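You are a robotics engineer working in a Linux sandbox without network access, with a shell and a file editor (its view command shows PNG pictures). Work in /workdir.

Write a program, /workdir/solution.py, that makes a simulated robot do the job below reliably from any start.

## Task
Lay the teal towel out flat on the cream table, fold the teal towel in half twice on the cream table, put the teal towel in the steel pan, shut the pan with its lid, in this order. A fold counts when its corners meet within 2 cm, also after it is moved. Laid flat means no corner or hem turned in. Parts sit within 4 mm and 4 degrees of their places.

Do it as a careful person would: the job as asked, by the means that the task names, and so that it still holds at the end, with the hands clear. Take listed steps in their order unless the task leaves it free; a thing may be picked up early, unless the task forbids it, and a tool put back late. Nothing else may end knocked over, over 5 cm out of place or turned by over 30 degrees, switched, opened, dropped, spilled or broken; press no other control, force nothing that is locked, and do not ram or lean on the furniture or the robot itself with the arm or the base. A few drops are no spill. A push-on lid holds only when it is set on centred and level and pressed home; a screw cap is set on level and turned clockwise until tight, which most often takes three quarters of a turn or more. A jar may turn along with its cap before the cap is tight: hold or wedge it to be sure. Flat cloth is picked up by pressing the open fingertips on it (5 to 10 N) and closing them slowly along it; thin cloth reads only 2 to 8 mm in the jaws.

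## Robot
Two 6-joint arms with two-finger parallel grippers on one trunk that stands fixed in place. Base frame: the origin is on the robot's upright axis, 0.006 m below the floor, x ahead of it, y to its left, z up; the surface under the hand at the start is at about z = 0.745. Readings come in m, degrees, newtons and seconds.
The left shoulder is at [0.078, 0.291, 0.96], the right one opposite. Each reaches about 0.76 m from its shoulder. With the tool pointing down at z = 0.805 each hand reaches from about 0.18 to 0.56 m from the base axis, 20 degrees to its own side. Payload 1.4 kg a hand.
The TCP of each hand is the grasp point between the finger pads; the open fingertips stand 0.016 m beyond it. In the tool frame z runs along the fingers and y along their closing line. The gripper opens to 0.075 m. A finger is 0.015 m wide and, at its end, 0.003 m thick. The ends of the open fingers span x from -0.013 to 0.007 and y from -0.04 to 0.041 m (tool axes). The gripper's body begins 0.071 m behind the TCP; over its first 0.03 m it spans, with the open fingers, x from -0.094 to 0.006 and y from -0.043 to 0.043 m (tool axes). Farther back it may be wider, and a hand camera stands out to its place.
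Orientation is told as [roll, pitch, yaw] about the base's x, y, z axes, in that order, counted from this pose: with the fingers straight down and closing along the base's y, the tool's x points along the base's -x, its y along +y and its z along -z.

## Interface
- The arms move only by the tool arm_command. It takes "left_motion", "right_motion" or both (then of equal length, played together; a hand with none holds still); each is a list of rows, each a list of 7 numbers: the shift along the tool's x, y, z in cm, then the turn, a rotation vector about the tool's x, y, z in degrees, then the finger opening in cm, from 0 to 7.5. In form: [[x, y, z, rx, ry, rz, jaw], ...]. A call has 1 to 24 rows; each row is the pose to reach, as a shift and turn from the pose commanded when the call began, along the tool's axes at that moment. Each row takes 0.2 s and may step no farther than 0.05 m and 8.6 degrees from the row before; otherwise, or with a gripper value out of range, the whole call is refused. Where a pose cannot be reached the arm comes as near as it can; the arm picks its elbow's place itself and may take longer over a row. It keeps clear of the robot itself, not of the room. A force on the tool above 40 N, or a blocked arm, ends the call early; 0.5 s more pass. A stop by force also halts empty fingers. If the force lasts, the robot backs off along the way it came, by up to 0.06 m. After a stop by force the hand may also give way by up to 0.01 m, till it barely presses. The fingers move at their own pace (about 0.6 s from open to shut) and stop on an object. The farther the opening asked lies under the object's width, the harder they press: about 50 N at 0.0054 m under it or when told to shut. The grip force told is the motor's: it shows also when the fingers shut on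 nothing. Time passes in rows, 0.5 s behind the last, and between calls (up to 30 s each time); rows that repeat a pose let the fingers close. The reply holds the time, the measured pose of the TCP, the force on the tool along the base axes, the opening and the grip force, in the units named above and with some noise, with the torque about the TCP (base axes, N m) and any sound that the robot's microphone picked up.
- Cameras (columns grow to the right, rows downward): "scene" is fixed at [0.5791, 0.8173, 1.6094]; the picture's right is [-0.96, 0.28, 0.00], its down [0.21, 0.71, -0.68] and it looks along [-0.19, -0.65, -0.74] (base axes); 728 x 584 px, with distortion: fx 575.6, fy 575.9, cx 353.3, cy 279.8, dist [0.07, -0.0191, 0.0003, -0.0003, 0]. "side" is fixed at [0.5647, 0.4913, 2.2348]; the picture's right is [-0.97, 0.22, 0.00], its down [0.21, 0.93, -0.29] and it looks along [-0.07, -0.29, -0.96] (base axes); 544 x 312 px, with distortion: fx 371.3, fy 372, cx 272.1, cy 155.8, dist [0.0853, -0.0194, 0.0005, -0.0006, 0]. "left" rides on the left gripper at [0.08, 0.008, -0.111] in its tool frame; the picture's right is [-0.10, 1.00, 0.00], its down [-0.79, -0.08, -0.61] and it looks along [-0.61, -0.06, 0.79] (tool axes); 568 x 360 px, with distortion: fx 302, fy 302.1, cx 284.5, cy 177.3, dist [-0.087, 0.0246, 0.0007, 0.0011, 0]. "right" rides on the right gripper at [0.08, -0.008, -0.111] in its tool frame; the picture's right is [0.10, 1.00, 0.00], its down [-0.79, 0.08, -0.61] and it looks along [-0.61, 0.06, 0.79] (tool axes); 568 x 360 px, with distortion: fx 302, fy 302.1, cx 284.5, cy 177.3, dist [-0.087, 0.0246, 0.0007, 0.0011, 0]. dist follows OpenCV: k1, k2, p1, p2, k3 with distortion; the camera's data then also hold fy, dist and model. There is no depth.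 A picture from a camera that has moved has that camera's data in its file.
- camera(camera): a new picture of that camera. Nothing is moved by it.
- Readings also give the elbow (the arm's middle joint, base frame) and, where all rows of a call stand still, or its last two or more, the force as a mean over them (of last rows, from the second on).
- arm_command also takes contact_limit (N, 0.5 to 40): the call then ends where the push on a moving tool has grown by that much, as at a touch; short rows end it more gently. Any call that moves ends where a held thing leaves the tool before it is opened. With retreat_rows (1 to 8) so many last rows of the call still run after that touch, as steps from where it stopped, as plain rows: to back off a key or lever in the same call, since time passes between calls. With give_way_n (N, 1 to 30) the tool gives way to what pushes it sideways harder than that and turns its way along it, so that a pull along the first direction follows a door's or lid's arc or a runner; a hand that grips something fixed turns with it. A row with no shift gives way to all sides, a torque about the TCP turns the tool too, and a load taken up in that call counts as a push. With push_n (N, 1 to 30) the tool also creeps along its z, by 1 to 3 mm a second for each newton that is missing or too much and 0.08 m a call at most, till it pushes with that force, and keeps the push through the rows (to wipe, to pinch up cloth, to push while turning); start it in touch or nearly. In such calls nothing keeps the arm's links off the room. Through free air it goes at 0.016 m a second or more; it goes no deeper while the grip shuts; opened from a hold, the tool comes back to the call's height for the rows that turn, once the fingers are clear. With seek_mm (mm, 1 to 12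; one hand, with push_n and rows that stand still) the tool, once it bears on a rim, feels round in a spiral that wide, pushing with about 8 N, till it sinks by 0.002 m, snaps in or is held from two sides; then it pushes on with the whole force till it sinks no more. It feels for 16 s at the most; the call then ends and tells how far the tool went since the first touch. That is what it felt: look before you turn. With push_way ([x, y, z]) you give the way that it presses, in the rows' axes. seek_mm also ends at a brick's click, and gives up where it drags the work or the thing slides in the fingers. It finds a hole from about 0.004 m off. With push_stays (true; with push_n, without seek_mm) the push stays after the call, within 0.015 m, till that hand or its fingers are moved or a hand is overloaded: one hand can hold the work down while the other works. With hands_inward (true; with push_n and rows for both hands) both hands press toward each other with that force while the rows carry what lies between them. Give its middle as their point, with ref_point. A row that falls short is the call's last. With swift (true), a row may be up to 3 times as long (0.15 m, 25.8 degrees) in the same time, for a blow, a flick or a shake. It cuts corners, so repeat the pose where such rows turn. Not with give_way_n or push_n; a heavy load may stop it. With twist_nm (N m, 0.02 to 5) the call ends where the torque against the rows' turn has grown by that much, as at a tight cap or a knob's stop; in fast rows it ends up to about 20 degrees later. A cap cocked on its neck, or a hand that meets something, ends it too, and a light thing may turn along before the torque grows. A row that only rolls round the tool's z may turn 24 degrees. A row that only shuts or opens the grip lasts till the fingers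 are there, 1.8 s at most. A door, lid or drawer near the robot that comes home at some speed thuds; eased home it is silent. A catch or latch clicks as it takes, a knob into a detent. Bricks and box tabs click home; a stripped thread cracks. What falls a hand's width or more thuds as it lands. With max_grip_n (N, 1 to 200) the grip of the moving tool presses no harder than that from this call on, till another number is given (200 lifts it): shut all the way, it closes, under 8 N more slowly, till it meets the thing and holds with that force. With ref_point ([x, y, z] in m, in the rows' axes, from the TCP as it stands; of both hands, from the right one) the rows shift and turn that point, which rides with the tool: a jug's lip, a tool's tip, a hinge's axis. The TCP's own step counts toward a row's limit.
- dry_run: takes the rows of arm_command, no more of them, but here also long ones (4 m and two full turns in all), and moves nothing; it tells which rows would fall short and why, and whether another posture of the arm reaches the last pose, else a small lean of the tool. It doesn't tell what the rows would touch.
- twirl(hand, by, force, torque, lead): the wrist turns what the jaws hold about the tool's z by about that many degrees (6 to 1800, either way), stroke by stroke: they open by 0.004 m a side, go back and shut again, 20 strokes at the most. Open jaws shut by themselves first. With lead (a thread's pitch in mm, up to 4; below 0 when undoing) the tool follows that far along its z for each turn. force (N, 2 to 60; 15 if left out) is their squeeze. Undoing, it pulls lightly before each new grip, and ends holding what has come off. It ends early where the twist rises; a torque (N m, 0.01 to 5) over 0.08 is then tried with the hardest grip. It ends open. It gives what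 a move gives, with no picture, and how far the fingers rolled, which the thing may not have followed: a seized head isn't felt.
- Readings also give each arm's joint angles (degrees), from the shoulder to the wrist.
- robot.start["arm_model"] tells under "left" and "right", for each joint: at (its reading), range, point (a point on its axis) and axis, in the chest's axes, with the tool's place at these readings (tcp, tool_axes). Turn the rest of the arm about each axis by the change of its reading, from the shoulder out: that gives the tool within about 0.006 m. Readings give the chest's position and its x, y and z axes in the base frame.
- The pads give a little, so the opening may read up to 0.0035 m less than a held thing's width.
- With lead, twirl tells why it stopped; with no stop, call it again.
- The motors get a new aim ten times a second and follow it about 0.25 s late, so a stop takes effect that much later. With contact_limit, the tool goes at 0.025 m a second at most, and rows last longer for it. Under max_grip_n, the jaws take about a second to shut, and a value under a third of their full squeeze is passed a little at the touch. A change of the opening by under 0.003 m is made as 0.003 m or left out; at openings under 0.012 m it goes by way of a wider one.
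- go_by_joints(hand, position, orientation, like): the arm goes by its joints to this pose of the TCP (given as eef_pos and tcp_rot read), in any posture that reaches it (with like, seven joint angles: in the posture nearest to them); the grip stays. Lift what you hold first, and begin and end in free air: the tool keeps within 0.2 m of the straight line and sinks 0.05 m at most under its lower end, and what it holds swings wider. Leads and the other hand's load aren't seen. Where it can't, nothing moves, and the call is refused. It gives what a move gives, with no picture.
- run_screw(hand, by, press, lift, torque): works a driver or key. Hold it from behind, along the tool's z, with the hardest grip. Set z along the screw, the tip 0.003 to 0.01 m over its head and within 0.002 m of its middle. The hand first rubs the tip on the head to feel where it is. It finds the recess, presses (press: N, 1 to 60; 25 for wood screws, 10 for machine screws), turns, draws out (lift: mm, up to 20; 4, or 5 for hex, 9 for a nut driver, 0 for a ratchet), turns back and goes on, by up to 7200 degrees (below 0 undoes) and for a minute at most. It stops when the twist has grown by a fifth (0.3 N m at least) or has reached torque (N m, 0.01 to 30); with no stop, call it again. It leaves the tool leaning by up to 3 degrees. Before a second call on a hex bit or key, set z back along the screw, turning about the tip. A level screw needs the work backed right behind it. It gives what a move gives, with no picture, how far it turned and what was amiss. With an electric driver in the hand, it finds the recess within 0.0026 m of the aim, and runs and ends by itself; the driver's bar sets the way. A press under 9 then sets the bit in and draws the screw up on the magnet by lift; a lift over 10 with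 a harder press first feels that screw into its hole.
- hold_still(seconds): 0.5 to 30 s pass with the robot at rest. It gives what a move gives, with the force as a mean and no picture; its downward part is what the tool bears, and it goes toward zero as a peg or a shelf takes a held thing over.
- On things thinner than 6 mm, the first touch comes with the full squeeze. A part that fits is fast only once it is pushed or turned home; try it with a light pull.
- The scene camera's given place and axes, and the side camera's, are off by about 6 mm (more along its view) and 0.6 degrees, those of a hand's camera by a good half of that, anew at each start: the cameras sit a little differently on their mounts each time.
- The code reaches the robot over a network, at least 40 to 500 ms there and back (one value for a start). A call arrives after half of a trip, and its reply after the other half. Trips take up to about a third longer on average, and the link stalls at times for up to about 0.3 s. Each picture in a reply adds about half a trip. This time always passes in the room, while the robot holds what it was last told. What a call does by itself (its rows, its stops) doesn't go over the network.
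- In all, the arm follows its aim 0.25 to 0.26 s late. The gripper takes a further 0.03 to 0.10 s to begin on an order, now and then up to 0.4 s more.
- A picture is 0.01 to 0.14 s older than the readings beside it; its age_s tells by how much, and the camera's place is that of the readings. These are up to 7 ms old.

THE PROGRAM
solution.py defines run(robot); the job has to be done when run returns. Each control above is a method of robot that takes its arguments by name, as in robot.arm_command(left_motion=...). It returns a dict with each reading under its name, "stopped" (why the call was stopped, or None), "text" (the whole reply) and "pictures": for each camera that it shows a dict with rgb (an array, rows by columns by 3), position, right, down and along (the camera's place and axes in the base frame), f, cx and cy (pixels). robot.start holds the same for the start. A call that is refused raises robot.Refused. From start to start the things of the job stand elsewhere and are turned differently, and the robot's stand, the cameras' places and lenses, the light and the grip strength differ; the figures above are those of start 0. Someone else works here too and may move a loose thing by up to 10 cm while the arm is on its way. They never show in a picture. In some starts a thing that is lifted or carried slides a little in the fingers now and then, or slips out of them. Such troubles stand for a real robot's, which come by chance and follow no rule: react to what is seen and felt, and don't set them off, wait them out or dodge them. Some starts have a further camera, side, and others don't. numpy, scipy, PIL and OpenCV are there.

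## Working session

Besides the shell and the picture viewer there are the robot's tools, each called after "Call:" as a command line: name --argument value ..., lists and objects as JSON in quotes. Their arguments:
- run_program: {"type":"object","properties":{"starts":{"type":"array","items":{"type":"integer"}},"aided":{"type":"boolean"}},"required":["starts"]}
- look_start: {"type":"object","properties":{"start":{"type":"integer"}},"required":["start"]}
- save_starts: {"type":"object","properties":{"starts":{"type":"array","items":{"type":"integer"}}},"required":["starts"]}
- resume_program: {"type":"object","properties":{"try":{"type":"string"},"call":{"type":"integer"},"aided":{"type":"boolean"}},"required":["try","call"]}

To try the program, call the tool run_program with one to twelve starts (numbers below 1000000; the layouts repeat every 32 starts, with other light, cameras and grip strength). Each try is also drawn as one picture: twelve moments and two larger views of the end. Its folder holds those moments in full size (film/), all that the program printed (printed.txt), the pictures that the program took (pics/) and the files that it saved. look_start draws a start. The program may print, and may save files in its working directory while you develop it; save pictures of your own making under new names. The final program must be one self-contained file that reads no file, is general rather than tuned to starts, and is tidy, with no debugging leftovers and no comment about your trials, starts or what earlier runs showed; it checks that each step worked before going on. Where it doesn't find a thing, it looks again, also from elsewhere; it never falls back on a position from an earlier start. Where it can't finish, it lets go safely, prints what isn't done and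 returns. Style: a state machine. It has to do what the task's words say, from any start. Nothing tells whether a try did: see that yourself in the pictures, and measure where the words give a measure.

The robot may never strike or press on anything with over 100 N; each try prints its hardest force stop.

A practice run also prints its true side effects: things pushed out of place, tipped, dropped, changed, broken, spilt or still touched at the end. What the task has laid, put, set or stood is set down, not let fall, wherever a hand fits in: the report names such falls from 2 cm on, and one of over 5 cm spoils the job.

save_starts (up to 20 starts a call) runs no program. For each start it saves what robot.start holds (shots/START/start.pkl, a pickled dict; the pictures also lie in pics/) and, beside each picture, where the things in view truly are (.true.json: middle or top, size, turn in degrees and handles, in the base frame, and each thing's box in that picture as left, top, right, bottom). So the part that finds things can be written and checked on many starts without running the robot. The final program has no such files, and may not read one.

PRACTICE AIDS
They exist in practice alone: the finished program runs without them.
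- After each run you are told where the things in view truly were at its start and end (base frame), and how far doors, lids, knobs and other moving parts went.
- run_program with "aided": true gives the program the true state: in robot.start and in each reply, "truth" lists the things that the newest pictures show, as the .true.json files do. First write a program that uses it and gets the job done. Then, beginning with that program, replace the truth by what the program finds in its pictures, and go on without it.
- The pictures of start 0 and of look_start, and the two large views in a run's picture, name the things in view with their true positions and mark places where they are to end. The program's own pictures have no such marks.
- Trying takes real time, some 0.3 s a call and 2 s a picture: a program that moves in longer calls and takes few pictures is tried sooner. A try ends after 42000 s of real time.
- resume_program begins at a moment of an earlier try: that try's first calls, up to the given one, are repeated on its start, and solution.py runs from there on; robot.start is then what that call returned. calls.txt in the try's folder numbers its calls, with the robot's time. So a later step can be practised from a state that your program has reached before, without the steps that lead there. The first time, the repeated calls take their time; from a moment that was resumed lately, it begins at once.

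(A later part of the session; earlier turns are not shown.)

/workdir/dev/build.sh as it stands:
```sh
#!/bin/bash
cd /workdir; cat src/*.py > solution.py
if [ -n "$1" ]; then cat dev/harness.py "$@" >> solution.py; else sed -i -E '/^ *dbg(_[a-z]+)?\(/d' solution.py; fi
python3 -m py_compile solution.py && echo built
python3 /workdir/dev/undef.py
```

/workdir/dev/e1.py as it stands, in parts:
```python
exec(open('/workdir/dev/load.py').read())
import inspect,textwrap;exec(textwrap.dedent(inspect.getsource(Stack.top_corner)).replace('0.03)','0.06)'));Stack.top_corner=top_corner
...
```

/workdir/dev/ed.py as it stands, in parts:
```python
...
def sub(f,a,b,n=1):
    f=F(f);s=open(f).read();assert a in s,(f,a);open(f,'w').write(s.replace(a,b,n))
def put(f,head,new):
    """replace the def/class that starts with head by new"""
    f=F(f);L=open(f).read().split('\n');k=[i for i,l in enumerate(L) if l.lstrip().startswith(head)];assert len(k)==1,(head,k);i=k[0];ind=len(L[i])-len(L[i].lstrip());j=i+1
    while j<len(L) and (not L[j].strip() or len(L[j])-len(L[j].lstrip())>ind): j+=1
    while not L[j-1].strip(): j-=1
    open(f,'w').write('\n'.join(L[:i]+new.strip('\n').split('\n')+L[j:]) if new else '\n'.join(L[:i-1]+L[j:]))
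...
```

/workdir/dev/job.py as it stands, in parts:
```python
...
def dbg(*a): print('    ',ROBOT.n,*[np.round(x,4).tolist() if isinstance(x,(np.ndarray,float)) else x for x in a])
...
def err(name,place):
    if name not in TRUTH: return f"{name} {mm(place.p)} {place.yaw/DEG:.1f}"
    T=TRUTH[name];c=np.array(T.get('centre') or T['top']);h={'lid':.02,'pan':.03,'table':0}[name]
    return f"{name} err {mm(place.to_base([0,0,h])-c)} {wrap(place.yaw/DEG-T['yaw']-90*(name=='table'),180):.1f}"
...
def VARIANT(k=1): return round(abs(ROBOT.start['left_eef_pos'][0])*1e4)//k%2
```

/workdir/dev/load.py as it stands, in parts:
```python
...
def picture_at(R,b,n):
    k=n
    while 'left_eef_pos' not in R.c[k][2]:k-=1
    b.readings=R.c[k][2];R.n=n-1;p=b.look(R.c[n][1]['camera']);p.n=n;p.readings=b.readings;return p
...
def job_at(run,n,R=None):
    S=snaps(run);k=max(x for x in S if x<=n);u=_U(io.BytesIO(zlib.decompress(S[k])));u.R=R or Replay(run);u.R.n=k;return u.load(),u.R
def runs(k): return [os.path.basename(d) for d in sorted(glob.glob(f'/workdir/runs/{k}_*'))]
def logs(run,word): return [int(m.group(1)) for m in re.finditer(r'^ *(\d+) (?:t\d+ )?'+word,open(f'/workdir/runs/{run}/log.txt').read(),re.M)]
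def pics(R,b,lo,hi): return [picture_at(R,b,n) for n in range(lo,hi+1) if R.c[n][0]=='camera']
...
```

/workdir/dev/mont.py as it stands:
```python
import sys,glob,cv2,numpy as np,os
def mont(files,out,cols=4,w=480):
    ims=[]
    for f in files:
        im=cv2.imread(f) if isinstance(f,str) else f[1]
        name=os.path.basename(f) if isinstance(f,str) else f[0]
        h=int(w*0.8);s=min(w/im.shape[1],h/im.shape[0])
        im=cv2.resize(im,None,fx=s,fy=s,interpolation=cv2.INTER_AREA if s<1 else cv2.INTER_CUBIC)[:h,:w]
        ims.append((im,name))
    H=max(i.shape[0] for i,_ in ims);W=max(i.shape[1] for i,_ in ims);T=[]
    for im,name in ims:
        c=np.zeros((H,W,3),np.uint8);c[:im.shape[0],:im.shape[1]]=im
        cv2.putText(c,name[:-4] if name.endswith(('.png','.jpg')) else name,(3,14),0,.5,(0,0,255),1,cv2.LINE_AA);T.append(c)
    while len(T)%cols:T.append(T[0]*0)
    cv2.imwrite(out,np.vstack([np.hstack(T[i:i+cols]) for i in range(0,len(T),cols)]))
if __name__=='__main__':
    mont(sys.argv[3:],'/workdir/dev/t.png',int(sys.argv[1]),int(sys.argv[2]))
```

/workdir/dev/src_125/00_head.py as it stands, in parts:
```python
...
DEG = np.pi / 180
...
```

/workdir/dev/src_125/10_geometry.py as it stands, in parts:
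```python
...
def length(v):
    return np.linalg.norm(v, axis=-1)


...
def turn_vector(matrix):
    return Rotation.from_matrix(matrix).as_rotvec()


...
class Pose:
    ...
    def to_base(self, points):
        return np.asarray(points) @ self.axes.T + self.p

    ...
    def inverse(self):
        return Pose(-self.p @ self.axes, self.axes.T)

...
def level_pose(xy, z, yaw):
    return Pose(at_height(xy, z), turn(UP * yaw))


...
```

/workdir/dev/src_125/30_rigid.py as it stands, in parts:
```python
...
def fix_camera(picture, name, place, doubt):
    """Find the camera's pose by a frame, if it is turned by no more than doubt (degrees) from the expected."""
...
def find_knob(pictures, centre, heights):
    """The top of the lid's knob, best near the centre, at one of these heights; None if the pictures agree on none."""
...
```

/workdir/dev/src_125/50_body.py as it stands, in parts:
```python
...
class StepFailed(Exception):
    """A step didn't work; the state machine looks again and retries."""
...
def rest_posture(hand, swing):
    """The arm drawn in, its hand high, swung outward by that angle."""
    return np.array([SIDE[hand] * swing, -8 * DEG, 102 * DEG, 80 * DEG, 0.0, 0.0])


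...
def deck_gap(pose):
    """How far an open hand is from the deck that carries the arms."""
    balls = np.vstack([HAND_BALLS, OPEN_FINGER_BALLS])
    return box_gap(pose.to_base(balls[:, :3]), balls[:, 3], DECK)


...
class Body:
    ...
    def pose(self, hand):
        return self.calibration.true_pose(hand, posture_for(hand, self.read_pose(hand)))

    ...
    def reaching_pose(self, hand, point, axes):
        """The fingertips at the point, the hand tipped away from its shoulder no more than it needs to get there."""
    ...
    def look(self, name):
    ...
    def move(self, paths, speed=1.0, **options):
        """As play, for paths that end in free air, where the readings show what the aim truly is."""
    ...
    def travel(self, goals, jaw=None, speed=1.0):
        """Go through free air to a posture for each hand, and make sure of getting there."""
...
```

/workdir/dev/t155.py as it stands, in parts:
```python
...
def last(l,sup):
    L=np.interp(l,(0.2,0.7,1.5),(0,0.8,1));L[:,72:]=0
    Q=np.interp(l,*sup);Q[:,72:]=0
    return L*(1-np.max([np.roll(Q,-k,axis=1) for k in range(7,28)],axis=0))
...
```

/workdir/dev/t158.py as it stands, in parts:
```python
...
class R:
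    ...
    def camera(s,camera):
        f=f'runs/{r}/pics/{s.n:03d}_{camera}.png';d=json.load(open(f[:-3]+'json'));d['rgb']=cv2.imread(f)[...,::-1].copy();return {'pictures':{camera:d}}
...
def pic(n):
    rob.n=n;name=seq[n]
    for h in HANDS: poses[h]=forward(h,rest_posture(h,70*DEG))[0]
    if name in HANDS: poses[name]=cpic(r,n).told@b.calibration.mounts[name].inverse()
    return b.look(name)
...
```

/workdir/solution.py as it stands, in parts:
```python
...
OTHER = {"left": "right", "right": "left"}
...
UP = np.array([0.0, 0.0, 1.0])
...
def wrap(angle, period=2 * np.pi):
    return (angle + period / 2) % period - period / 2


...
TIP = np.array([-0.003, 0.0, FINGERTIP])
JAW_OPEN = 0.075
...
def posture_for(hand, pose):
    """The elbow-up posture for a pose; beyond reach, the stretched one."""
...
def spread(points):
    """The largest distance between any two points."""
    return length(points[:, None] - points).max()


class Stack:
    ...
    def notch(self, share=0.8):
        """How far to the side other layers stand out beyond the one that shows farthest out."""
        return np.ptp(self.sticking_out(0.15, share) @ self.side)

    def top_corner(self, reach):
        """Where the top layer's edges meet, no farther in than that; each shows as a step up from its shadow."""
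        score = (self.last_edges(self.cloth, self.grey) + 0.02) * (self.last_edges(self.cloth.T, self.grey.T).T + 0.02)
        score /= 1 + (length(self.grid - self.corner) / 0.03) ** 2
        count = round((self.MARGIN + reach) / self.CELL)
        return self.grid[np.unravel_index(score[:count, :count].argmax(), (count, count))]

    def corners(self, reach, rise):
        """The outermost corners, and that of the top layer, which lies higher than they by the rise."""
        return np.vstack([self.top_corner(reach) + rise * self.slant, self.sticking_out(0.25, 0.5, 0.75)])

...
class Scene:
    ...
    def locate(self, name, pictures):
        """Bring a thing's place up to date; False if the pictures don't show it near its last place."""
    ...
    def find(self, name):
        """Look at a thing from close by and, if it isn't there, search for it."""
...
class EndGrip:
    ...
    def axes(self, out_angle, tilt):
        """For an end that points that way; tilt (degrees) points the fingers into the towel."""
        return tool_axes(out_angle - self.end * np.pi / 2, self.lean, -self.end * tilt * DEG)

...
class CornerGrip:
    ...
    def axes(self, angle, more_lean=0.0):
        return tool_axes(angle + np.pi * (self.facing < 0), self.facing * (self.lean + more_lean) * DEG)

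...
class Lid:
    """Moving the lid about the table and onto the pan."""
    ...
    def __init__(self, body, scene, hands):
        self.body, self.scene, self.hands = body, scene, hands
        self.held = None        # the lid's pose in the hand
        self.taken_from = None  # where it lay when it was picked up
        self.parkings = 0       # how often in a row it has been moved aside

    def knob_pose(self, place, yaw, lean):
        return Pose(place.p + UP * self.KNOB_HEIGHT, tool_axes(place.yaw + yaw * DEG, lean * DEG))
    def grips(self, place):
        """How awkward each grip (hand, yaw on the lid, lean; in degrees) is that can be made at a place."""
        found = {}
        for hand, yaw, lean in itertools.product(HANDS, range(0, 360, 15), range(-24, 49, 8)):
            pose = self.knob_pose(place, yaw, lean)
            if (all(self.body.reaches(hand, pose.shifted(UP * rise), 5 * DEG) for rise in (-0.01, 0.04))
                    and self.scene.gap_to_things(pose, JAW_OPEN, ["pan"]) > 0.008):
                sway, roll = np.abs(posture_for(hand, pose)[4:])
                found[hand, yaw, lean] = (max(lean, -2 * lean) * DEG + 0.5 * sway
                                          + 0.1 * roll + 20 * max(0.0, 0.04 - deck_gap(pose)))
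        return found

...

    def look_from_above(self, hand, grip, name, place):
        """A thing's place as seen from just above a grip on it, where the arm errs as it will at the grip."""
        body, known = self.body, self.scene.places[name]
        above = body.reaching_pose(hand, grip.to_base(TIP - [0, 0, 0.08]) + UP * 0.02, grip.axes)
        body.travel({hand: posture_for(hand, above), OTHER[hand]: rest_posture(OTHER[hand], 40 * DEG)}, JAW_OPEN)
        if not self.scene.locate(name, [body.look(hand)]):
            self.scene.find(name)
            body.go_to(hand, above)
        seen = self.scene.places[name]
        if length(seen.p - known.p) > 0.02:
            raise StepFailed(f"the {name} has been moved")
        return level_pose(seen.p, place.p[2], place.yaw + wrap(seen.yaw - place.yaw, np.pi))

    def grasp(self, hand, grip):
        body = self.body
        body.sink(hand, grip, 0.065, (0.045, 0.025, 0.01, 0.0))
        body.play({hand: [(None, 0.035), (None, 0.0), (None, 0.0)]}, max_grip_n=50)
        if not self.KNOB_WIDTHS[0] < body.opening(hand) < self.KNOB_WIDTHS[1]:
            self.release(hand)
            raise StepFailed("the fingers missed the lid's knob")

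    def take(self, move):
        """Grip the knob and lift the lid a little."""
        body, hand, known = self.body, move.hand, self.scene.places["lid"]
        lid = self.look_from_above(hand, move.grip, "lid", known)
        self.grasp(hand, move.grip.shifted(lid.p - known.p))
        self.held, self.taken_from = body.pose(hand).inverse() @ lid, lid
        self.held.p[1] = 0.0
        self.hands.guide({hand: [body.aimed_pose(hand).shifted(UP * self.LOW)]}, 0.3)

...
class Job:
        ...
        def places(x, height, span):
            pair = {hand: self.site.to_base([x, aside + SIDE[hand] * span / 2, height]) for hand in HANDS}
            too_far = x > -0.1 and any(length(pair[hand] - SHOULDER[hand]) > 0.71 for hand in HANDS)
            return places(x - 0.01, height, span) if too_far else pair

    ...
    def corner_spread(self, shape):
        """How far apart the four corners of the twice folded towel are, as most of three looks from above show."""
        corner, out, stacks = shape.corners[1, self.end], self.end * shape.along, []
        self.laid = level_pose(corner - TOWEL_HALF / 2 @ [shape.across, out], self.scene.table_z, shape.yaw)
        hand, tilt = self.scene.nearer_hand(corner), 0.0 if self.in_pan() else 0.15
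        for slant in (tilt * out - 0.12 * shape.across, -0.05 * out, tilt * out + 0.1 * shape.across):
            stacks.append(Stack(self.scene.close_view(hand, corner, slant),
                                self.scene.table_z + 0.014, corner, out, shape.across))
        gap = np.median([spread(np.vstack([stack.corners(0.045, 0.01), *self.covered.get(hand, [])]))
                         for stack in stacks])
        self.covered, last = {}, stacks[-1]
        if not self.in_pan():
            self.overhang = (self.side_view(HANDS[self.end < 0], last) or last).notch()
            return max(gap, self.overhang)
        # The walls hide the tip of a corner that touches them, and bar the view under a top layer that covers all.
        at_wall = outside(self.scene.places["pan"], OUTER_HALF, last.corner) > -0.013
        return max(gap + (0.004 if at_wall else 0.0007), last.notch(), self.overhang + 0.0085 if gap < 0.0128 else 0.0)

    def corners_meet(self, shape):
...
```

```bash
cd /workdir && cat >> dev/t158.py <<'E'
lid=level_pose((.363,.103),sc.table_z,12*DEG)
for n in (1648,1668,1686):
    p=pic(n);f=fix_camera(p,'lid',lid,6)
    if f: e=p.camera.inverse()@(lid@f.camera);rel=p.camera@f.camera.inverse();print(n,1000*e.p,turn_vector(e.axes)/DEG,'knob',1000*(rel.to_base([0,0,.032])-lid.to_base([0,0,.032])))
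    print(p.posture/DEG,[1000*(find_knob([p],lid.p,[lid.p[2]+h])-lid.p)[:2] for h in (.03,.04)])
E
python3 dev/t158.py | tail -6; cat > dev/t159.py <<'E'
exec(open('/workdir/dev/load.py').read())
for k in sys.argv[1:]:
  for run in runs(k):
    T=open(f'runs/{run}/log.txt').read();R=None;s=run.replace('start','')
    for m in re.finditer(r'(\d+) locate (left|right) (\w+) ([\d.]+) moved (\d+) lid err \[(-?\d+), (-?\d+)',T):
        n=int(m[1]);job,R=job_at(run,n,R);b=job.body
        if R.c[n][0]!='camera': continue
        p=picture_at(R,b,n)
        if 'lid' not in R.truth: continue
        c=np.array(R.truth['lid']['centre'])
        if length(p.camera.p-c)>.3: continue
        kn=find_knob([p],c,[job.scene.table_z+.03]);fr=c[:2]+np.array([int(m[6]),int(m[7])])/1000
        s+=f" | {m[4]} m{m[5]} e{1000*length(fr-c[:2]):.0f} "+('k-' if kn is None else f"k{1000*length(kn[:2]-c[:2]):.0f}/{1000*length(kn[:2]-fr):.0f}")
    print(s,flush=True)
E
(timeout 300 python3 dev/t159.py 115 118 121 > dev/o1.txt & timeout 300 python3 dev/t159.py 119 120 122 123 > dev/o2.txt; wait); cat dev/o1.txt dev/o2.txt
```

```text
1648 [ -6.178 -10.33    0.469] [ 0.693 -0.96  -0.375] knob [ 9.447 10.229  8.637]
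[50.263 57.499 40.651 72.783  0.914 55.129] [array([18., 10.]), array([14., 10.])]
1668 [-6.129 -9.354  1.966] [ 0.507 -1.008 -0.499] knob [ 7.174 10.34   9.015]
[50.74  54.738 45.084 70.84   1.028 55.958] [array([14., 12.]), array([10., 12.])]
1686 [-6.648 -8.538  1.915] [ 0.492 -1.053 -0.307] knob [ 6.354 10.914  8.404]
[50.906 55.192 44.399 71.169  0.928 55.527] [array([12., 14.]), array([ 8., 12.])]
115_73
115_78 | 0.73 m2 e3 k9/6
115_79 | 0.66 m2 e2 k2/3 | 0.69 m2 e2 k2/2
115_80 | 0.93 m3 e3 k4/3 | 0.98 m3 e5 k8/4 | 0.94 m3 e2 k2/2
115_81 | 0.96 m2 e1 k6/6
115_82 | 0.82 m3 e4 k4/2 | 0.77 m4 e4 k4/4 | 0.83 m3 e5 k4/4 | 0.90 m1 e4 k2/3
115_83 | 0.87 m3 e0 k4/4 | 0.95 m3 e6 k8/2 | 0.90 m2 e3 k3/0
115_84 | 0.95 m4 e4 k4/4 | 0.82 m3 e4 k4/3 | 0.87 m4 e5 k4/4 | 0.78 m4 e5 k6/5 | 0.84 m4 e6 k6/4 | 1.00 m3 e4 k2/2
115_85 | 0.94 m3 e4 k267/265 | 0.95 m4 e7 k20/14 | 0.91 m15 e18 k24/8 | 0.98 m11 e15 k24/11 | 1.00 m13 e16 k22/8 | 1.00 m12 e15 k22/8 | 0.98 m7 e10 k18/9 | 0.77 m18 e20 k30/11 | 0.98 m9 e13 k22/11 | 0.98 m12 e15 k24/11 | 0.98 m13 e17 k26/11 | 1.00 m11 e14 k22/9 | 0.89 m15 e18 k28/12 | 1.00 m10 e13 k20/8 | 0.89 m13 e16 k24/9 | 0.86 m14 e16 k24/9 | 0.89 m15 e17 k22/6 | 0.93 m15 e16 k24/9 | 0.86 m14 e18 k24/7 | 0.89 m12 e15 k22/8 | 0.86 m15 e17 k24/8 | 0.98 m13 e16 k24/9 | 0.93 m13 e15 k22/8 | 1.00 m7 e9 k16/8 | 0.80 m18 e21 k26/6 | 0.98 m12 e15 k24/12 | 0.98 m13 e16 k22/8 | 0.82 m15 e18 k24/7 | 0.86 m16 e19 k26/9 | 1.00 m11 e13 k22/11 | 0.80 m14 e17 k22/6 | 0.82 m17 e20 k26/7 | 0.91 m12 e16 k22/8 | 0.82 m14 e17 k24/8 | 0.89 m12 e15 k22/8 | 0.86 m13 e16 k24/9 | 0.95 m13 e17 k28/13 | 0.82 m16 e20 k28/10 | 0.89 m12 e16 k24/9 | 0.98 m13 e16 k24/10 | 0.98 m12 e15 k24/11 | 0.86 m16 e20 k28/10 | 0.98 m11 e14 k24/11 | 0.91 m14 e17 k26/10 | 0.95 m11 e14 k22/9 | 0.98 m11 e14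 k20/8 | 0.80 m18 e22 k28/7 | 0.98 m7 e10 k16/7 | 0.96 m10 e12 k20/9 | 0.98 m12 e15 k22/9 | 0.98 m12 e14 k22/9 | 1.00 m13 e16 k22/8 | 0.98 m11 e13 k20/8 | 0.82 m14 e17 k24/8 | 0.86 m12 e15 k22/8 | 1.00 m13 e16 k22/8 | 0.84 m14 e18 k24/7 | 0.77 m17 e21 k28/8 | 1.00 m10 e12 k20/9 | 1.00 m12 e14 k26/14 | 0.85 m14 e16 k22/6 | 1.00 m9 e12 k18/7 | 1.00 m12 e15 k22/8 | 0.98 m13 e16 k22/7 | 0.76 m18 e21 k26/6 | 1.00 m8 e9 k18/10 | 0.96 m12 e15 k22/8 | 0.91 m13 e17 k26/10 | 1.00 m11 e14 k20/7 | 0.93 m13 e16 k24/10 | 0.96 m12 e15 k22/8
115_86 | 0.92 m3 e3 k4/6 | 0.93 m3 e2 k4/2 | 0.94 m1 e1 k3/4
115_87 | 0.92 m3 e4 k4/4 | 0.93 m2 e6 k6/3 | 0.95 m3 e4 k0/4
115_89 | 0.66 m7 e6 k8/9
118_205 | 0.93 m3 e7 k6/1 | 0.93 m3 e7 k8/3 | 0.93 m3 e6 k8/3 | 0.87 m3 e6 k8/4 | 0.93 m3 e6 k6/1 | 0.37 m0 e5 k88/86 | 0.33 m0 e6 k88/85 | 0.33 m0 e6 k90/88 | 0.33 m0 e5 k89/87 | 0.33 m0 e6 k88/87 | 0.53 m3 e7 k8/3 | 0.50 m0 e4 k8/5 | 0.50 m0 e4 k8/5 | 0.53 m3 e7 k8/3 | 0.50 m0 e4 k8/5 | 0.53 m3 e7 k8/3 | 0.53 m3 e7 k8/3 | 0.50 m0 e4 k8/5 | 0.47 m0 e4 k10/7 | 0.50 m0 e4 k8/5 | 0.53 m2 e6 k8/4 | 0.53 m2 e6 k6/2 | 0.53 m3 e7 k8/3 | 0.47 m0 e4 k8/5
118_212
118_73 | 0.91 m5 e7 k- | 0.98 m4 e5 k10/8 | 0.88 m14 e16 k289/273
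118_85 | 0.91 m7 e10 k261/257 | 1.00 m4 e8 k-
118_88 | 0.97 m1 e1 k2/2 | 0.88 m2 e4 k6/2 | 0.67 m4 e7 k6/2
118_89 | 0.65 m8 e6 k8/8 | 0.67 m7 e6 k8/8 | 0.80 m5 e10 k8/2
118_90 | 0.96 m2 e5 k9/5 | 0.86 m1 e5 k6/3 | 0.90 m4 e2 k2/3
118_91 | 1.00 m3 e5 k8/7
118_92 | 0.97 m4 e2 k2/4
118_93 | 0.93 m2 e7 k8/4
118_94 | 0.79 m5 e4 k4/6 | 0.96 m2 e6 k4/5 | 0.94 m1 e2 k0/2
118_95 | 0.89 m4 e4 k4/4
121_105 | 0.92 m10 e8 k-
121_137 | 0.95 m6 e8 k- | 0.89 m3 e7 k6/5 | 0.86 m3 e4 k4/2
121_14 | 0.87 m1 e4 k6/3 | 0.98 m2 e7 k6/2 | 1.00 m3 e4 k- | 1.00 m6 e4 k-
121_2 | 0.96 m3 e1 k4/3 | 0.92 m2 e4 k6/2 | 0.96 m2 e3 k2/4
121_205 | 0.94 m2 e6 k7/2 | 0.75 m3 e8 k8/0 | 0.96 m8 e7 k- | 0.70 m10 e8 k- | 0.71 m13 e10 k13/22
121_219 | 0.95 m3 e4 k4/4 | 0.93 m4 e6 k4/3 | 0.92 m3 e4 k2/5
121_25 | 0.65 m6 e5 k2/7 | 0.72 m5 e6 k4/2 | 0.48 m0 e4 k4/7
121_29 | 1.00 m3 e7 k6/2 | 0.93 m1 e9 k10/4 | 0.92 m1 e8 k10/4 | 0.74 m4 e6 k4/2
121_52 | 0.91 m1 e4 k4/4 | 0.84 m1 e0 k4/4 | 0.96 m4 e2 k6/4
121_73 | 0.95 m6 e8 k231/234
121_85 | 0.97 m4 e5 k- | 0.90 m1 e3 k2/5 | 1.00 m3 e1 k3/4 | 0.71 m2 e1 k3/4 | 0.69 m1 e1 k3/4
121_9 | 0.80 m10 e10 k231/233 | 1.00 m5 e6 k6/5 | 1.00 m5 e6 k6/4 | 0.89 m8 e9 k- | 0.92 m1 e5 k4/1
119_100 | 0.93 m2 e4 k2/4
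119_101 | 0.91 m3 e4 k6/4
119_205 | 0.89 m2 e5 k7/3
119_212 | 0.95 m2 e5 k6/4 | 0.73 m2 e0 k3/3 | 0.94 m1 e1 k3/1
119_73 | 0.91 m6 e7 k-
119_85 | 0.98 m8 e8 k242/235 | 0.96 m3 e2 k2/4
119_89 | 0.62 m6 e4 k8/8
119_95 | 0.93 m3 e3 k4/3 | 0.98 m2 e5 k6/4 | 0.84 m4 e4 k2/3
119_96 | 0.81 m2 e2 k2/3 | 0.95 m2 e6 k4/2 | 0.95 m6 e4 k0/4
119_97 | 0.85 m3 e1 k4/4 | 0.96 m1 e5 k7/4 | 0.98 m2 e5 k6/1 | 0.60 m4 e5 k6/5
119_98 | 0.98 m2 e4 k4/4 | 0.78 m3 e5 k4/2 | 0.91 m2 e5 k6/4 | 0.96 m4 e3 k0/3
119_99 | 0.89 m1 e1 k2/2 | 0.93 m3 e4 k6/4 | 0.81 m3 e3 k4/1 | 0.87 m4 e1 k0/1
120_102 | 0.96 m3 e4 k4/2 | 0.93 m1 e5 k6/4 | 0.76 m6 e3 k6/4
120_103 | 0.89 m4 e4 k0/4 | 0.93 m4 e4 k2/3
120_104 | 0.96 m4 e2 k3/4
120_105 | 0.93 m10 e8 k- | 0.94 m3 e4 k3/5 | 0.96 m2 e3 k4/1 | 0.45 m0 e29 k34/54 | 0.37 m0 e28 k23/47 | 0.48 m0 e28 k34/52 | 0.47 m0 e28 k33/51 | 0.48 m7 e27 k33/54 | 0.45 m0 e27 k33/49
120_106 | 0.80 m2 e1 k4/4
120_107 | 0.89 m3 e3 k4/4 | 0.93 m4 e4 k2/4
120_108 | 0.85 m2 e2 k2/2 | 0.88 m3 e5 k6/4 | 0.98 m3 e1 k0/1
120_205 | 0.92 m2 e5 k7/2 | 0.65 m3 e8 k8/2 | 0.93 m10 e7 k- | 0.96 m1 e4 k0/4 | 0.94 m2 e4 k3/4 | 0.92 m3 e4 k2/6 | 0.94 m3 e4 k0/4 | 0.92 m2 e4 k0/4 | 0.94 m2 e5 k0/5 | 0.96 m3 e4 k0/4 | 0.94 m2 e4 k2/5 | 0.94 m3 e4 k2/5 | 0.94 m2 e4 k0/4 | 0.94 m2 e3 k2/5 | 0.98 m2 e4 k0/4 | 0.92 m2 e4 k2/5 | 0.78 m2 e4 k3/4 | 0.84 m2 e4 k3/4 | 0.96 m2 e4 k2/5 | 0.94 m2 e4 k2/5 | 0.96 m3 e4 k0/4 | 0.96 m2 e4 k2/5 | 0.88 m3 e4 k0/4 | 0.92 m3 e4 k0/4 | 0.96 m2 e4 k0/4 | 0.94 m2 e4 k2/5 | 0.94 m3 e4 k0/4 | 0.94 m3 e4 k0/4 | 0.96 m2 e3 k2/4 | 0.92 m3 e3 k2/5 | 0.90 m3 e5 k0/5 | 0.98 m2 e2 k2/4 | 0.94 m3 e4 k2/6 | 0.94 m4 e4 k0/4 | 0.96 m3 e4 k3/4 | 0.94 m3 e4 k2/5 | 0.90 m3 e4 k0/4 | 0.94 m2 e4 k2/5 | 0.94 m4 e4 k0/4 | 0.94 m2 e4 k2/5 | 0.90 m3 e4 k0/4 | 0.92 m2 e4 k2/5 | 0.96 m1 e2 k2/4 |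 0.96 m2 e4 k2/5 | 0.92 m3 e4 k3/5 | 0.94 m3 e4 k2/6 | 0.92 m2 e4 k2/6 | 0.96 m2 e4 k2/5 | 0.92 m3 e4 k0/4 | 0.96 m3 e4 k0/4 | 0.96 m3 e4 k0/4 | 0.94 m3 e4 k0/4 | 0.96 m2 e3 k0/3 | 0.94 m3 e4 k2/6 | 0.96 m2 e5 k0/5 | 0.92 m3 e4 k0/4 | 0.92 m4 e4 k0/4 | 0.92 m2 e4 k0/4 | 0.94 m3 e5 k0/5 | 0.96 m2 e4 k0/4 | 0.90 m3 e4 k2/5 | 0.94 m2 e4 k2/6
120_213 | 0.96 m3 e3 k17/19 | 0.98 m1 e3 k2/4
120_73 | 0.75 m10 e11 k234/234 | 0.92 m4 e3 k- | 0.80 m3 e4 k4/6
120_85 | 0.98 m5 e6 k240/236 | 0.88 m1 e4 k2/5
120_89 | 0.62 m6 e4 k8/7
122_105 | 0.93 m9 e7 k- | 1.00 m3 e5 k3/6 | 0.92 m2 e4 k4/1 | 0.88 m5 e4 k4/1
122_137 | 0.96 m5 e7 k228/233 | 0.98 m3 e7 k6/3 | 0.98 m4 e4 k4/1 | 0.31 m0 e31 k16/45 | 0.30 m0 e33 k16/47 | 0.32 m0 e32 k16/47 | 0.29 m0 e33 k16/47 | 0.30 m0 e32 k16/46 | 0.31 m0 e32 k16/46 | 0.29 m0 e33 k14/47
122_14 | 0.89 m2 e3 k7/5 | 0.88 m1 e6 k4/3 | 0.95 m4 e5 k-
122_20 | 0.90 m2 e3 k2/4 | 0.91 m2 e4 k4/3 | 0.58 m7 e4 k2/3
122_205 | 0.69 m3 e6 k11/6 | 0.68 m3 e9 k144/135 | 0.88 m12 e8 k275/268
122_73 | 0.77 m7 e7 k232/234
122_9 | 0.85 m11 e12 k227/232 | 0.98 m5 e4 k4/4 | 1.00 m2 e5 k4/1
123_105 | 0.92 m9 e8 k- | 0.96 m3 e5 k4/6 | 0.92 m3 e3 k3/3
123_137 | 0.91 m5 e7 k- | 0.93 m4 e7 k6/5 | 0.96 m3 e4 k4/2
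123_2 | 0.98 m2 e2 k4/2 | 0.96 m2 e3 k6/4 | 0.98 m4 e5 k3/3
123_5 | 0.92 m2 e0 k2/2 | 0.93 m2 e5 k6/2 | 0.94 m1 e3 k3/3
123_52 | 0.91 m1 e4 k4/4 | 0.88 m1 e0 k4/4 | 0.94 m4 e1 k4/3
123_85 | 0.98 m5 e6 k- | 0.91 m1 e5 k2/6 | 1.00 m1 e2 k2/4 | 0.71 m1 e1 k3/4
123_9 | 0.95 m10 e11 k230/234 | 1.00 m4 e4 k3/5 | 0.96 m2 e5 k4/3
```

```bash
cd /workdir && cat > dev/e.py <<'E'
exec(open('/workdir/dev/ed.py').read())
sub(37,"(length(self.grid - self.corner) / 0.03) ** 2","(0.77 * length(self.grid - self.corner) / reach) ** 2")
sub(80,'''        gap = np.median([spread(np.vstack([stack.corners(0.045, 0.01), *self.covered.get(hand, [])]))
                         for stack in stacks])
''','''        _, gap, widest = sorted(spread(np.vstack([stack.corners(0.045, 0.01), *self.covered.get(hand, [])]))
                                for stack in stacks)
''')
sub(80,'''        return max(gap + (0.004 if at_wall else 0.0007), last.notch(), self.overhang + 0.0085 if gap < 0.0128 else 0.0)
''','''        return max(gap + (0.004 if at_wall else 0.0007), widest - 0.004, last.notch(),
                   self.overhang + 0.0085 if gap < 0.0128 else 0.0)
''')
put(75,'def look_from_above(','''
    def look_from_above(self, hand, grip, name, place):
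        """A thing's place as seen from just above a grip on it, where the arm errs as it will at the grip.

        So close by, only a part of its frame shows. In doubt, a look from farther off tells whether it has been moved,
        and the lid is aimed at by its knob.
        """
        body, scene, known = self.body, self.scene, self.scene.places[name]
        above = body.reaching_pose(hand, grip.to_base(TIP - [0, 0, 0.08]) + UP * 0.02, grip.axes)
        postures = {hand: posture_for(hand, above), OTHER[hand]: rest_posture(OTHER[hand], 40 * DEG)}
        body.travel(postures, JAW_OPEN)
        knob = None
        if not scene.locate(name, [body.look(hand)]) or length(scene.places[name].p - known.p) > 0.015:
            if length(scene.find(name).p - known.p) > 0.02:
                raise StepFailed(f"the {name} has been moved")
            body.travel(postures, JAW_OPEN)
            if name == "lid":
                knob = find_knob([body.look(hand)], known.p, [known.p[2] + self.KNOB_HEIGHT])
        seen = scene.places[name]
        centre = knob if knob is not None and length((knob - seen.p)[:2]) < 0.03 else seen.p
        return level_pose(centre, place.p[2], place.yaw + wrap(seen.yaw - place.yaw, np.pi))
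''')
sub(75,'''        self.parkings = 0       # how often in a row it has been moved aside
''','''        self.parkings = 0       # how often in a row it has been moved aside
        self.missed = []        # the grips that have failed since it was last picked up
''')
sub(75,'''                found[hand, yaw, lean] = (max(lean, -2 * lean) * DEG + 0.5 * sway
                                          + 0.1 * roll + 20 * max(0.0, 0.04 - deck_gap(pose)))
''','''                misses = sum(length(turn_vector(grip.axes.T @ pose.axes)) < 20 * DEG for grip in self.missed)
                found[hand, yaw, lean] = (max(lean, -2 * lean) * DEG + 0.5 * sway + 0.1 * roll + 0.1 * misses
                                          + 20 * max(0.0, 0.04 - deck_gap(pose)))
''')
sub(75,'''        lid = self.look_from_above(hand, move.grip, "lid", known)
''','''        self.missed.append(move.grip)
        lid = self.look_from_above(hand, move.grip, "lid", known)
''')
sub(75,"self.held, self.taken_from = body.pose(hand).inverse() @ lid, lid","self.held, self.taken_from, self.missed = body.pose(hand).inverse() @ lid, lid, []")
E
python3 dev/e.py && python3 dev/wrap.py; dev/build.sh; sed -n 125,243p src/50_body.py; sed -n '/^MAX_T/,/job harness/p' runs/123_start2/solution.py; grep -c "didn't get hold of all" runs/124_*/printed.txt | tr '\n' ' '
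```

```text
built
undefined set() set() unused set()
            picture.hide_fingers(self.pose(hand), self.opening(hand))
        for box in (DECK, MAST):
            picture.hide_hull(box_corners(box, 12))
        return picture

    def move(self, paths, speed=1.0, **options):
        """As play, for paths that end in free air, where the readings show what the aim truly is."""
        done = self.play(paths, speed, **options)
        for hand in paths:
            read, aim = self.read_pose(hand), self.aim[hand]
            shift, twist = aim.p - read.p, turn_vector(read.axes.T @ aim.axes)
            self.aim[hand] = Pose(read.p + unit(shift) * min(length(shift), self.LAG_SHIFT),
                                  read.axes @ turn(unit(twist) * min(length(twist), self.LAG_TURN)))
        return done

    def play(self, paths, speed=1.0, **options):
        """Go through lists of (pose, jaw) for each hand; None keeps either. False if stopped on the way."""
        rows = {hand: [(self.aim[hand], self.jaw[hand])] for hand in paths}
        for leg in zip(*paths.values()):
            ends, count = {}, 1
            for hand, (pose, jaw) in zip(paths, leg):
                start, start_jaw = rows[hand][-1]
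                end = start if pose is None else self.as_read(hand, pose)
                ends[hand] = (start, end, start_jaw, start_jaw if jaw is None else jaw)
                count = max(count, int(np.ceil(length(end.p - start.p) / (self.ROW_SHIFT * speed))),
                            int(np.ceil(length(turn_vector(start.axes.T @ end.axes)) / (self.ROW_TURN * speed ** 0.5))))
            for hand, (start, end, start_jaw, end_jaw) in ends.items():
                rows[hand] += [(start.towards(end, share), start_jaw + share * (end_jaw - start_jaw))
                               for share in np.arange(1, count + 1) / count]
        total = len(next(iter(rows.values())))
        return all(self.send({hand: rows[hand][first:first + self.ROWS_A_CALL] for hand in rows}, options)
                   for first in range(1, total, self.ROWS_A_CALL))

    def send(self, rows, options):
        motions = {}
        for hand in rows:
            back = self.aim[hand].inverse()
            motions[hand + "_motion"] = [
                np.r_[100 * (back @ pose).p, turn_vector((back @ pose).axes) / DEG, np.clip(100 * jaw, 0, 7.5)].tolist()
                for pose, jaw in rows[hand]]
        try:
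            self.readings = self.robot.arm_command(**motions, **options)
        except self.robot.Refused as refusal:
            raise StepFailed(f"a move was refused: {refusal}") from refusal
        stopped = self.readings["stopped"] or "out of reach" in self.readings["text"]
        for hand in rows:
            if stopped:
                self.take_up_aim(hand, [(self.aim[hand], self.jaw[hand])] + rows[hand])
            else:
                self.aim[hand], self.jaw[hand] = rows[hand][-1]
        return not stopped

    def take_up_aim(self, hand, rows):
        """After a stop the aim lies on the rows' line, as far along as the tool got."""
        read = self.read_pose(hand)
        passed = [(a.towards(b, share), jaw) for (a, _), (b, jaw) in zip(rows, rows[1:])
                  for share in np.linspace(0, 1, 21)]
        pose, self.jaw[hand] = min(
            passed, key=lambda row: length(row[0].p - read.p) + 0.05 * np.linalg.norm(row[0].axes - read.axes))
        self.aim[hand] = read if "measured" in self.readings["text"] or length(pose.p - read.p) > 0.008 else pose

    def sink(self, hand, pose, jaw, heights):
        """Come down to a pose step by step, each step making up for what the last one missed sideways."""
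        offset = np.zeros(3)
        for index, height in enumerate(heights):
            if not self.play({hand: [(pose.shifted(offset + UP * height), jaw)]}, 0.25 if index else 0.7):
                raise StepFailed("a hand was held up on its way down")
            offset = np.clip(offset + 0.8 * at_height(pose.p - self.pose(hand).p, 0.0), -0.012, 0.012)

    def wait(self, seconds):
        self.readings = self.robot.hold_still(seconds=seconds)

    def route(self, goals):
        """Postures on the way to these, joint by joint; None if the robot would be in its own way."""
        now = {hand: self.aimed_posture(hand) for hand in HANDS}
        count = max(1, int(np.ceil(max(np.abs(goals[hand] - now[hand]).max() for hand in goals) / (14 * DEG))))
        steps = [{hand: now[hand] + share * (goals[hand] - now[hand]) for hand in goals}
                 for share in np.arange(1, count + 1) / count]
        return steps if all(arms_gap({**now, **step}) > min(0.01, arms_gap(now) - 0.002) for step in steps) else None

    def travel(self, goals, jaw=None, speed=1.0):
        """Go through free air to a posture for each hand, and make sure of getting there."""
        steps = self.route(goals)
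        if steps is None:
            for hand in itertools.filterfalse(self.holds, HANDS):
                self.follow(self.route({hand: rest_posture(hand, 10 * DEG)}) or [], None, speed)
            steps = self.route(goals)
        if steps is None or not self.follow(steps, jaw, speed):
            raise StepFailed("an arm was held up on its way")
        for _ in range(3):
            astray = [hand for hand in goals if length(self.pose(hand).p - forward(hand, goals[hand])[0].p) > 0.012]
            if not astray:
                return
            self.follow([{hand: goals[hand] for hand in astray}], jaw, speed)
        raise StepFailed("a hand didn't reach its place")

    def go_to(self, hand, pose, jaw=None):
        self.travel({hand: posture_for(hand, self.reaching_pose(hand, pose.to_base(TIP), pose.axes))}, jaw)

    def draw_in(self, hand):
        """Bring an empty hand to rest, if need be by the robot's own way."""
        posture = rest_posture(hand, 15 * DEG)
        try:
            self.travel({hand: posture}, JAW_OPEN)
        except StepFailed:
            pose = forward(hand, posture)[0]
            with suppress(self.robot.Refused):
                self.readings = self.robot.go_by_joints(
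                    hand=hand, position=pose.p.tolist(), like=self.rest_joints[hand],
                    orientation=Rotation.from_matrix(pose.axes @ TOOL_DOWN).as_euler("xyz", degrees=True).tolist())
                self.aim[hand] = self.read_pose(hand)

    def follow(self, steps, jaw, speed):
        paths = {}
        for hand in steps[0] if steps else ():
            floor = min(self.aimed_pose(hand).p[2], forward(hand, steps[-1][hand])[0].p[2])
            poses = [forward(hand, step[hand])[0] for step in steps]
            paths[hand] = [(pose.shifted(UP * max(0.0, floor - pose.p[2])), jaw) for pose in poses]
        return not paths or self.move(paths, speed)
MAX_T=430
def after(job,name,nxt):
    if name=='inspect': return State.GRAB
    if name=='grab':
        h=job.holder;sc=job.scene
        spots=[SHOULDER[h][:2]+r*heading(a*DEG) for r in (.4,.5,.58) for a in range(-100,101,10)]
        spots=[s for s in spots if s[0]>.25 or abs(s[1])>.6]
        s=max(spots,key=lambda s:min(length(s-p[:2]) for p in (sc.places['pan'].p,sc.places['lid'].p,np.array([.38,-.02]))))
        job.hands.carry({h:[job.body.tip(h)+UP*.05,at_height(job.body.tip(h),sc.table_z+.5),at_height(s,sc.table_z+.5),at_height(s,sc.table_z+.08)]},.7)
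        job.hands.let_go({h:UP*.12});job.body.draw_in(h);job.stowed=True
        return State.FETCH_LID
    if name=='move_pan' and 'pan' in TRUTH: dbg('PAN',mm(TRUTH['pan']['centre']),TRUTH['pan']['yaw'],'goal',mm(job.pan.goal.p),round(job.pan.goal.yaw/DEG))
    return nxt

# ======== job harness
runs/124_start2000/printed.txt:0 runs/124_start2001/printed.txt:0 runs/124_start2002/printed.txt:1 runs/124_start2003/printed.txt:0 runs/124_start2004/printed.txt:0 runs/124_start2005/printed.txt:1 runs/124_start2006/printed.txt:2 runs/124_start2007/printed.txt:0 runs/124_start2008/printed.txt:0 runs/124_start2009/printed.txt:0 runs/124_start2010/printed.txt:1 runs/124_start2011/printed.txt:0 
```

```bash
cd /workdir && X=$(python3 -c "import pickle;print(pickle.load(open('shots/2012/start.pkl','rb'))['left_eef_pos'][0])") && sed -n '/^MAX_T/,/^    return nxt/p' runs/123_start2/solution.py | sed 's/MAX_T=430/MAX_T=380/' > dev/var_lid.py && cat >> dev/var_lid.py <<E
_lfa=Lid.look_from_above
def _forced(self,hand,grip,name,place):
    sc=self.scene
    if VARIANT() and abs(ROBOT.start['left_eef_pos'][0]-$X)>3e-4:
        def once(*a): del sc.locate;return False
        sc.locate=once
    r=_lfa(self,hand,grip,name,place);dbg('above',VARIANT(),hand,err(name,r),'kept',err(name,sc.places[name]));return r
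Lid.look_from_above=_forced
E
dev/build.sh dev/var_lid.py dev/job.py && python3 -c "import ast;ast.parse(open('solution.py').read())"
```

```text
built
undefined set() set() unused set()
```

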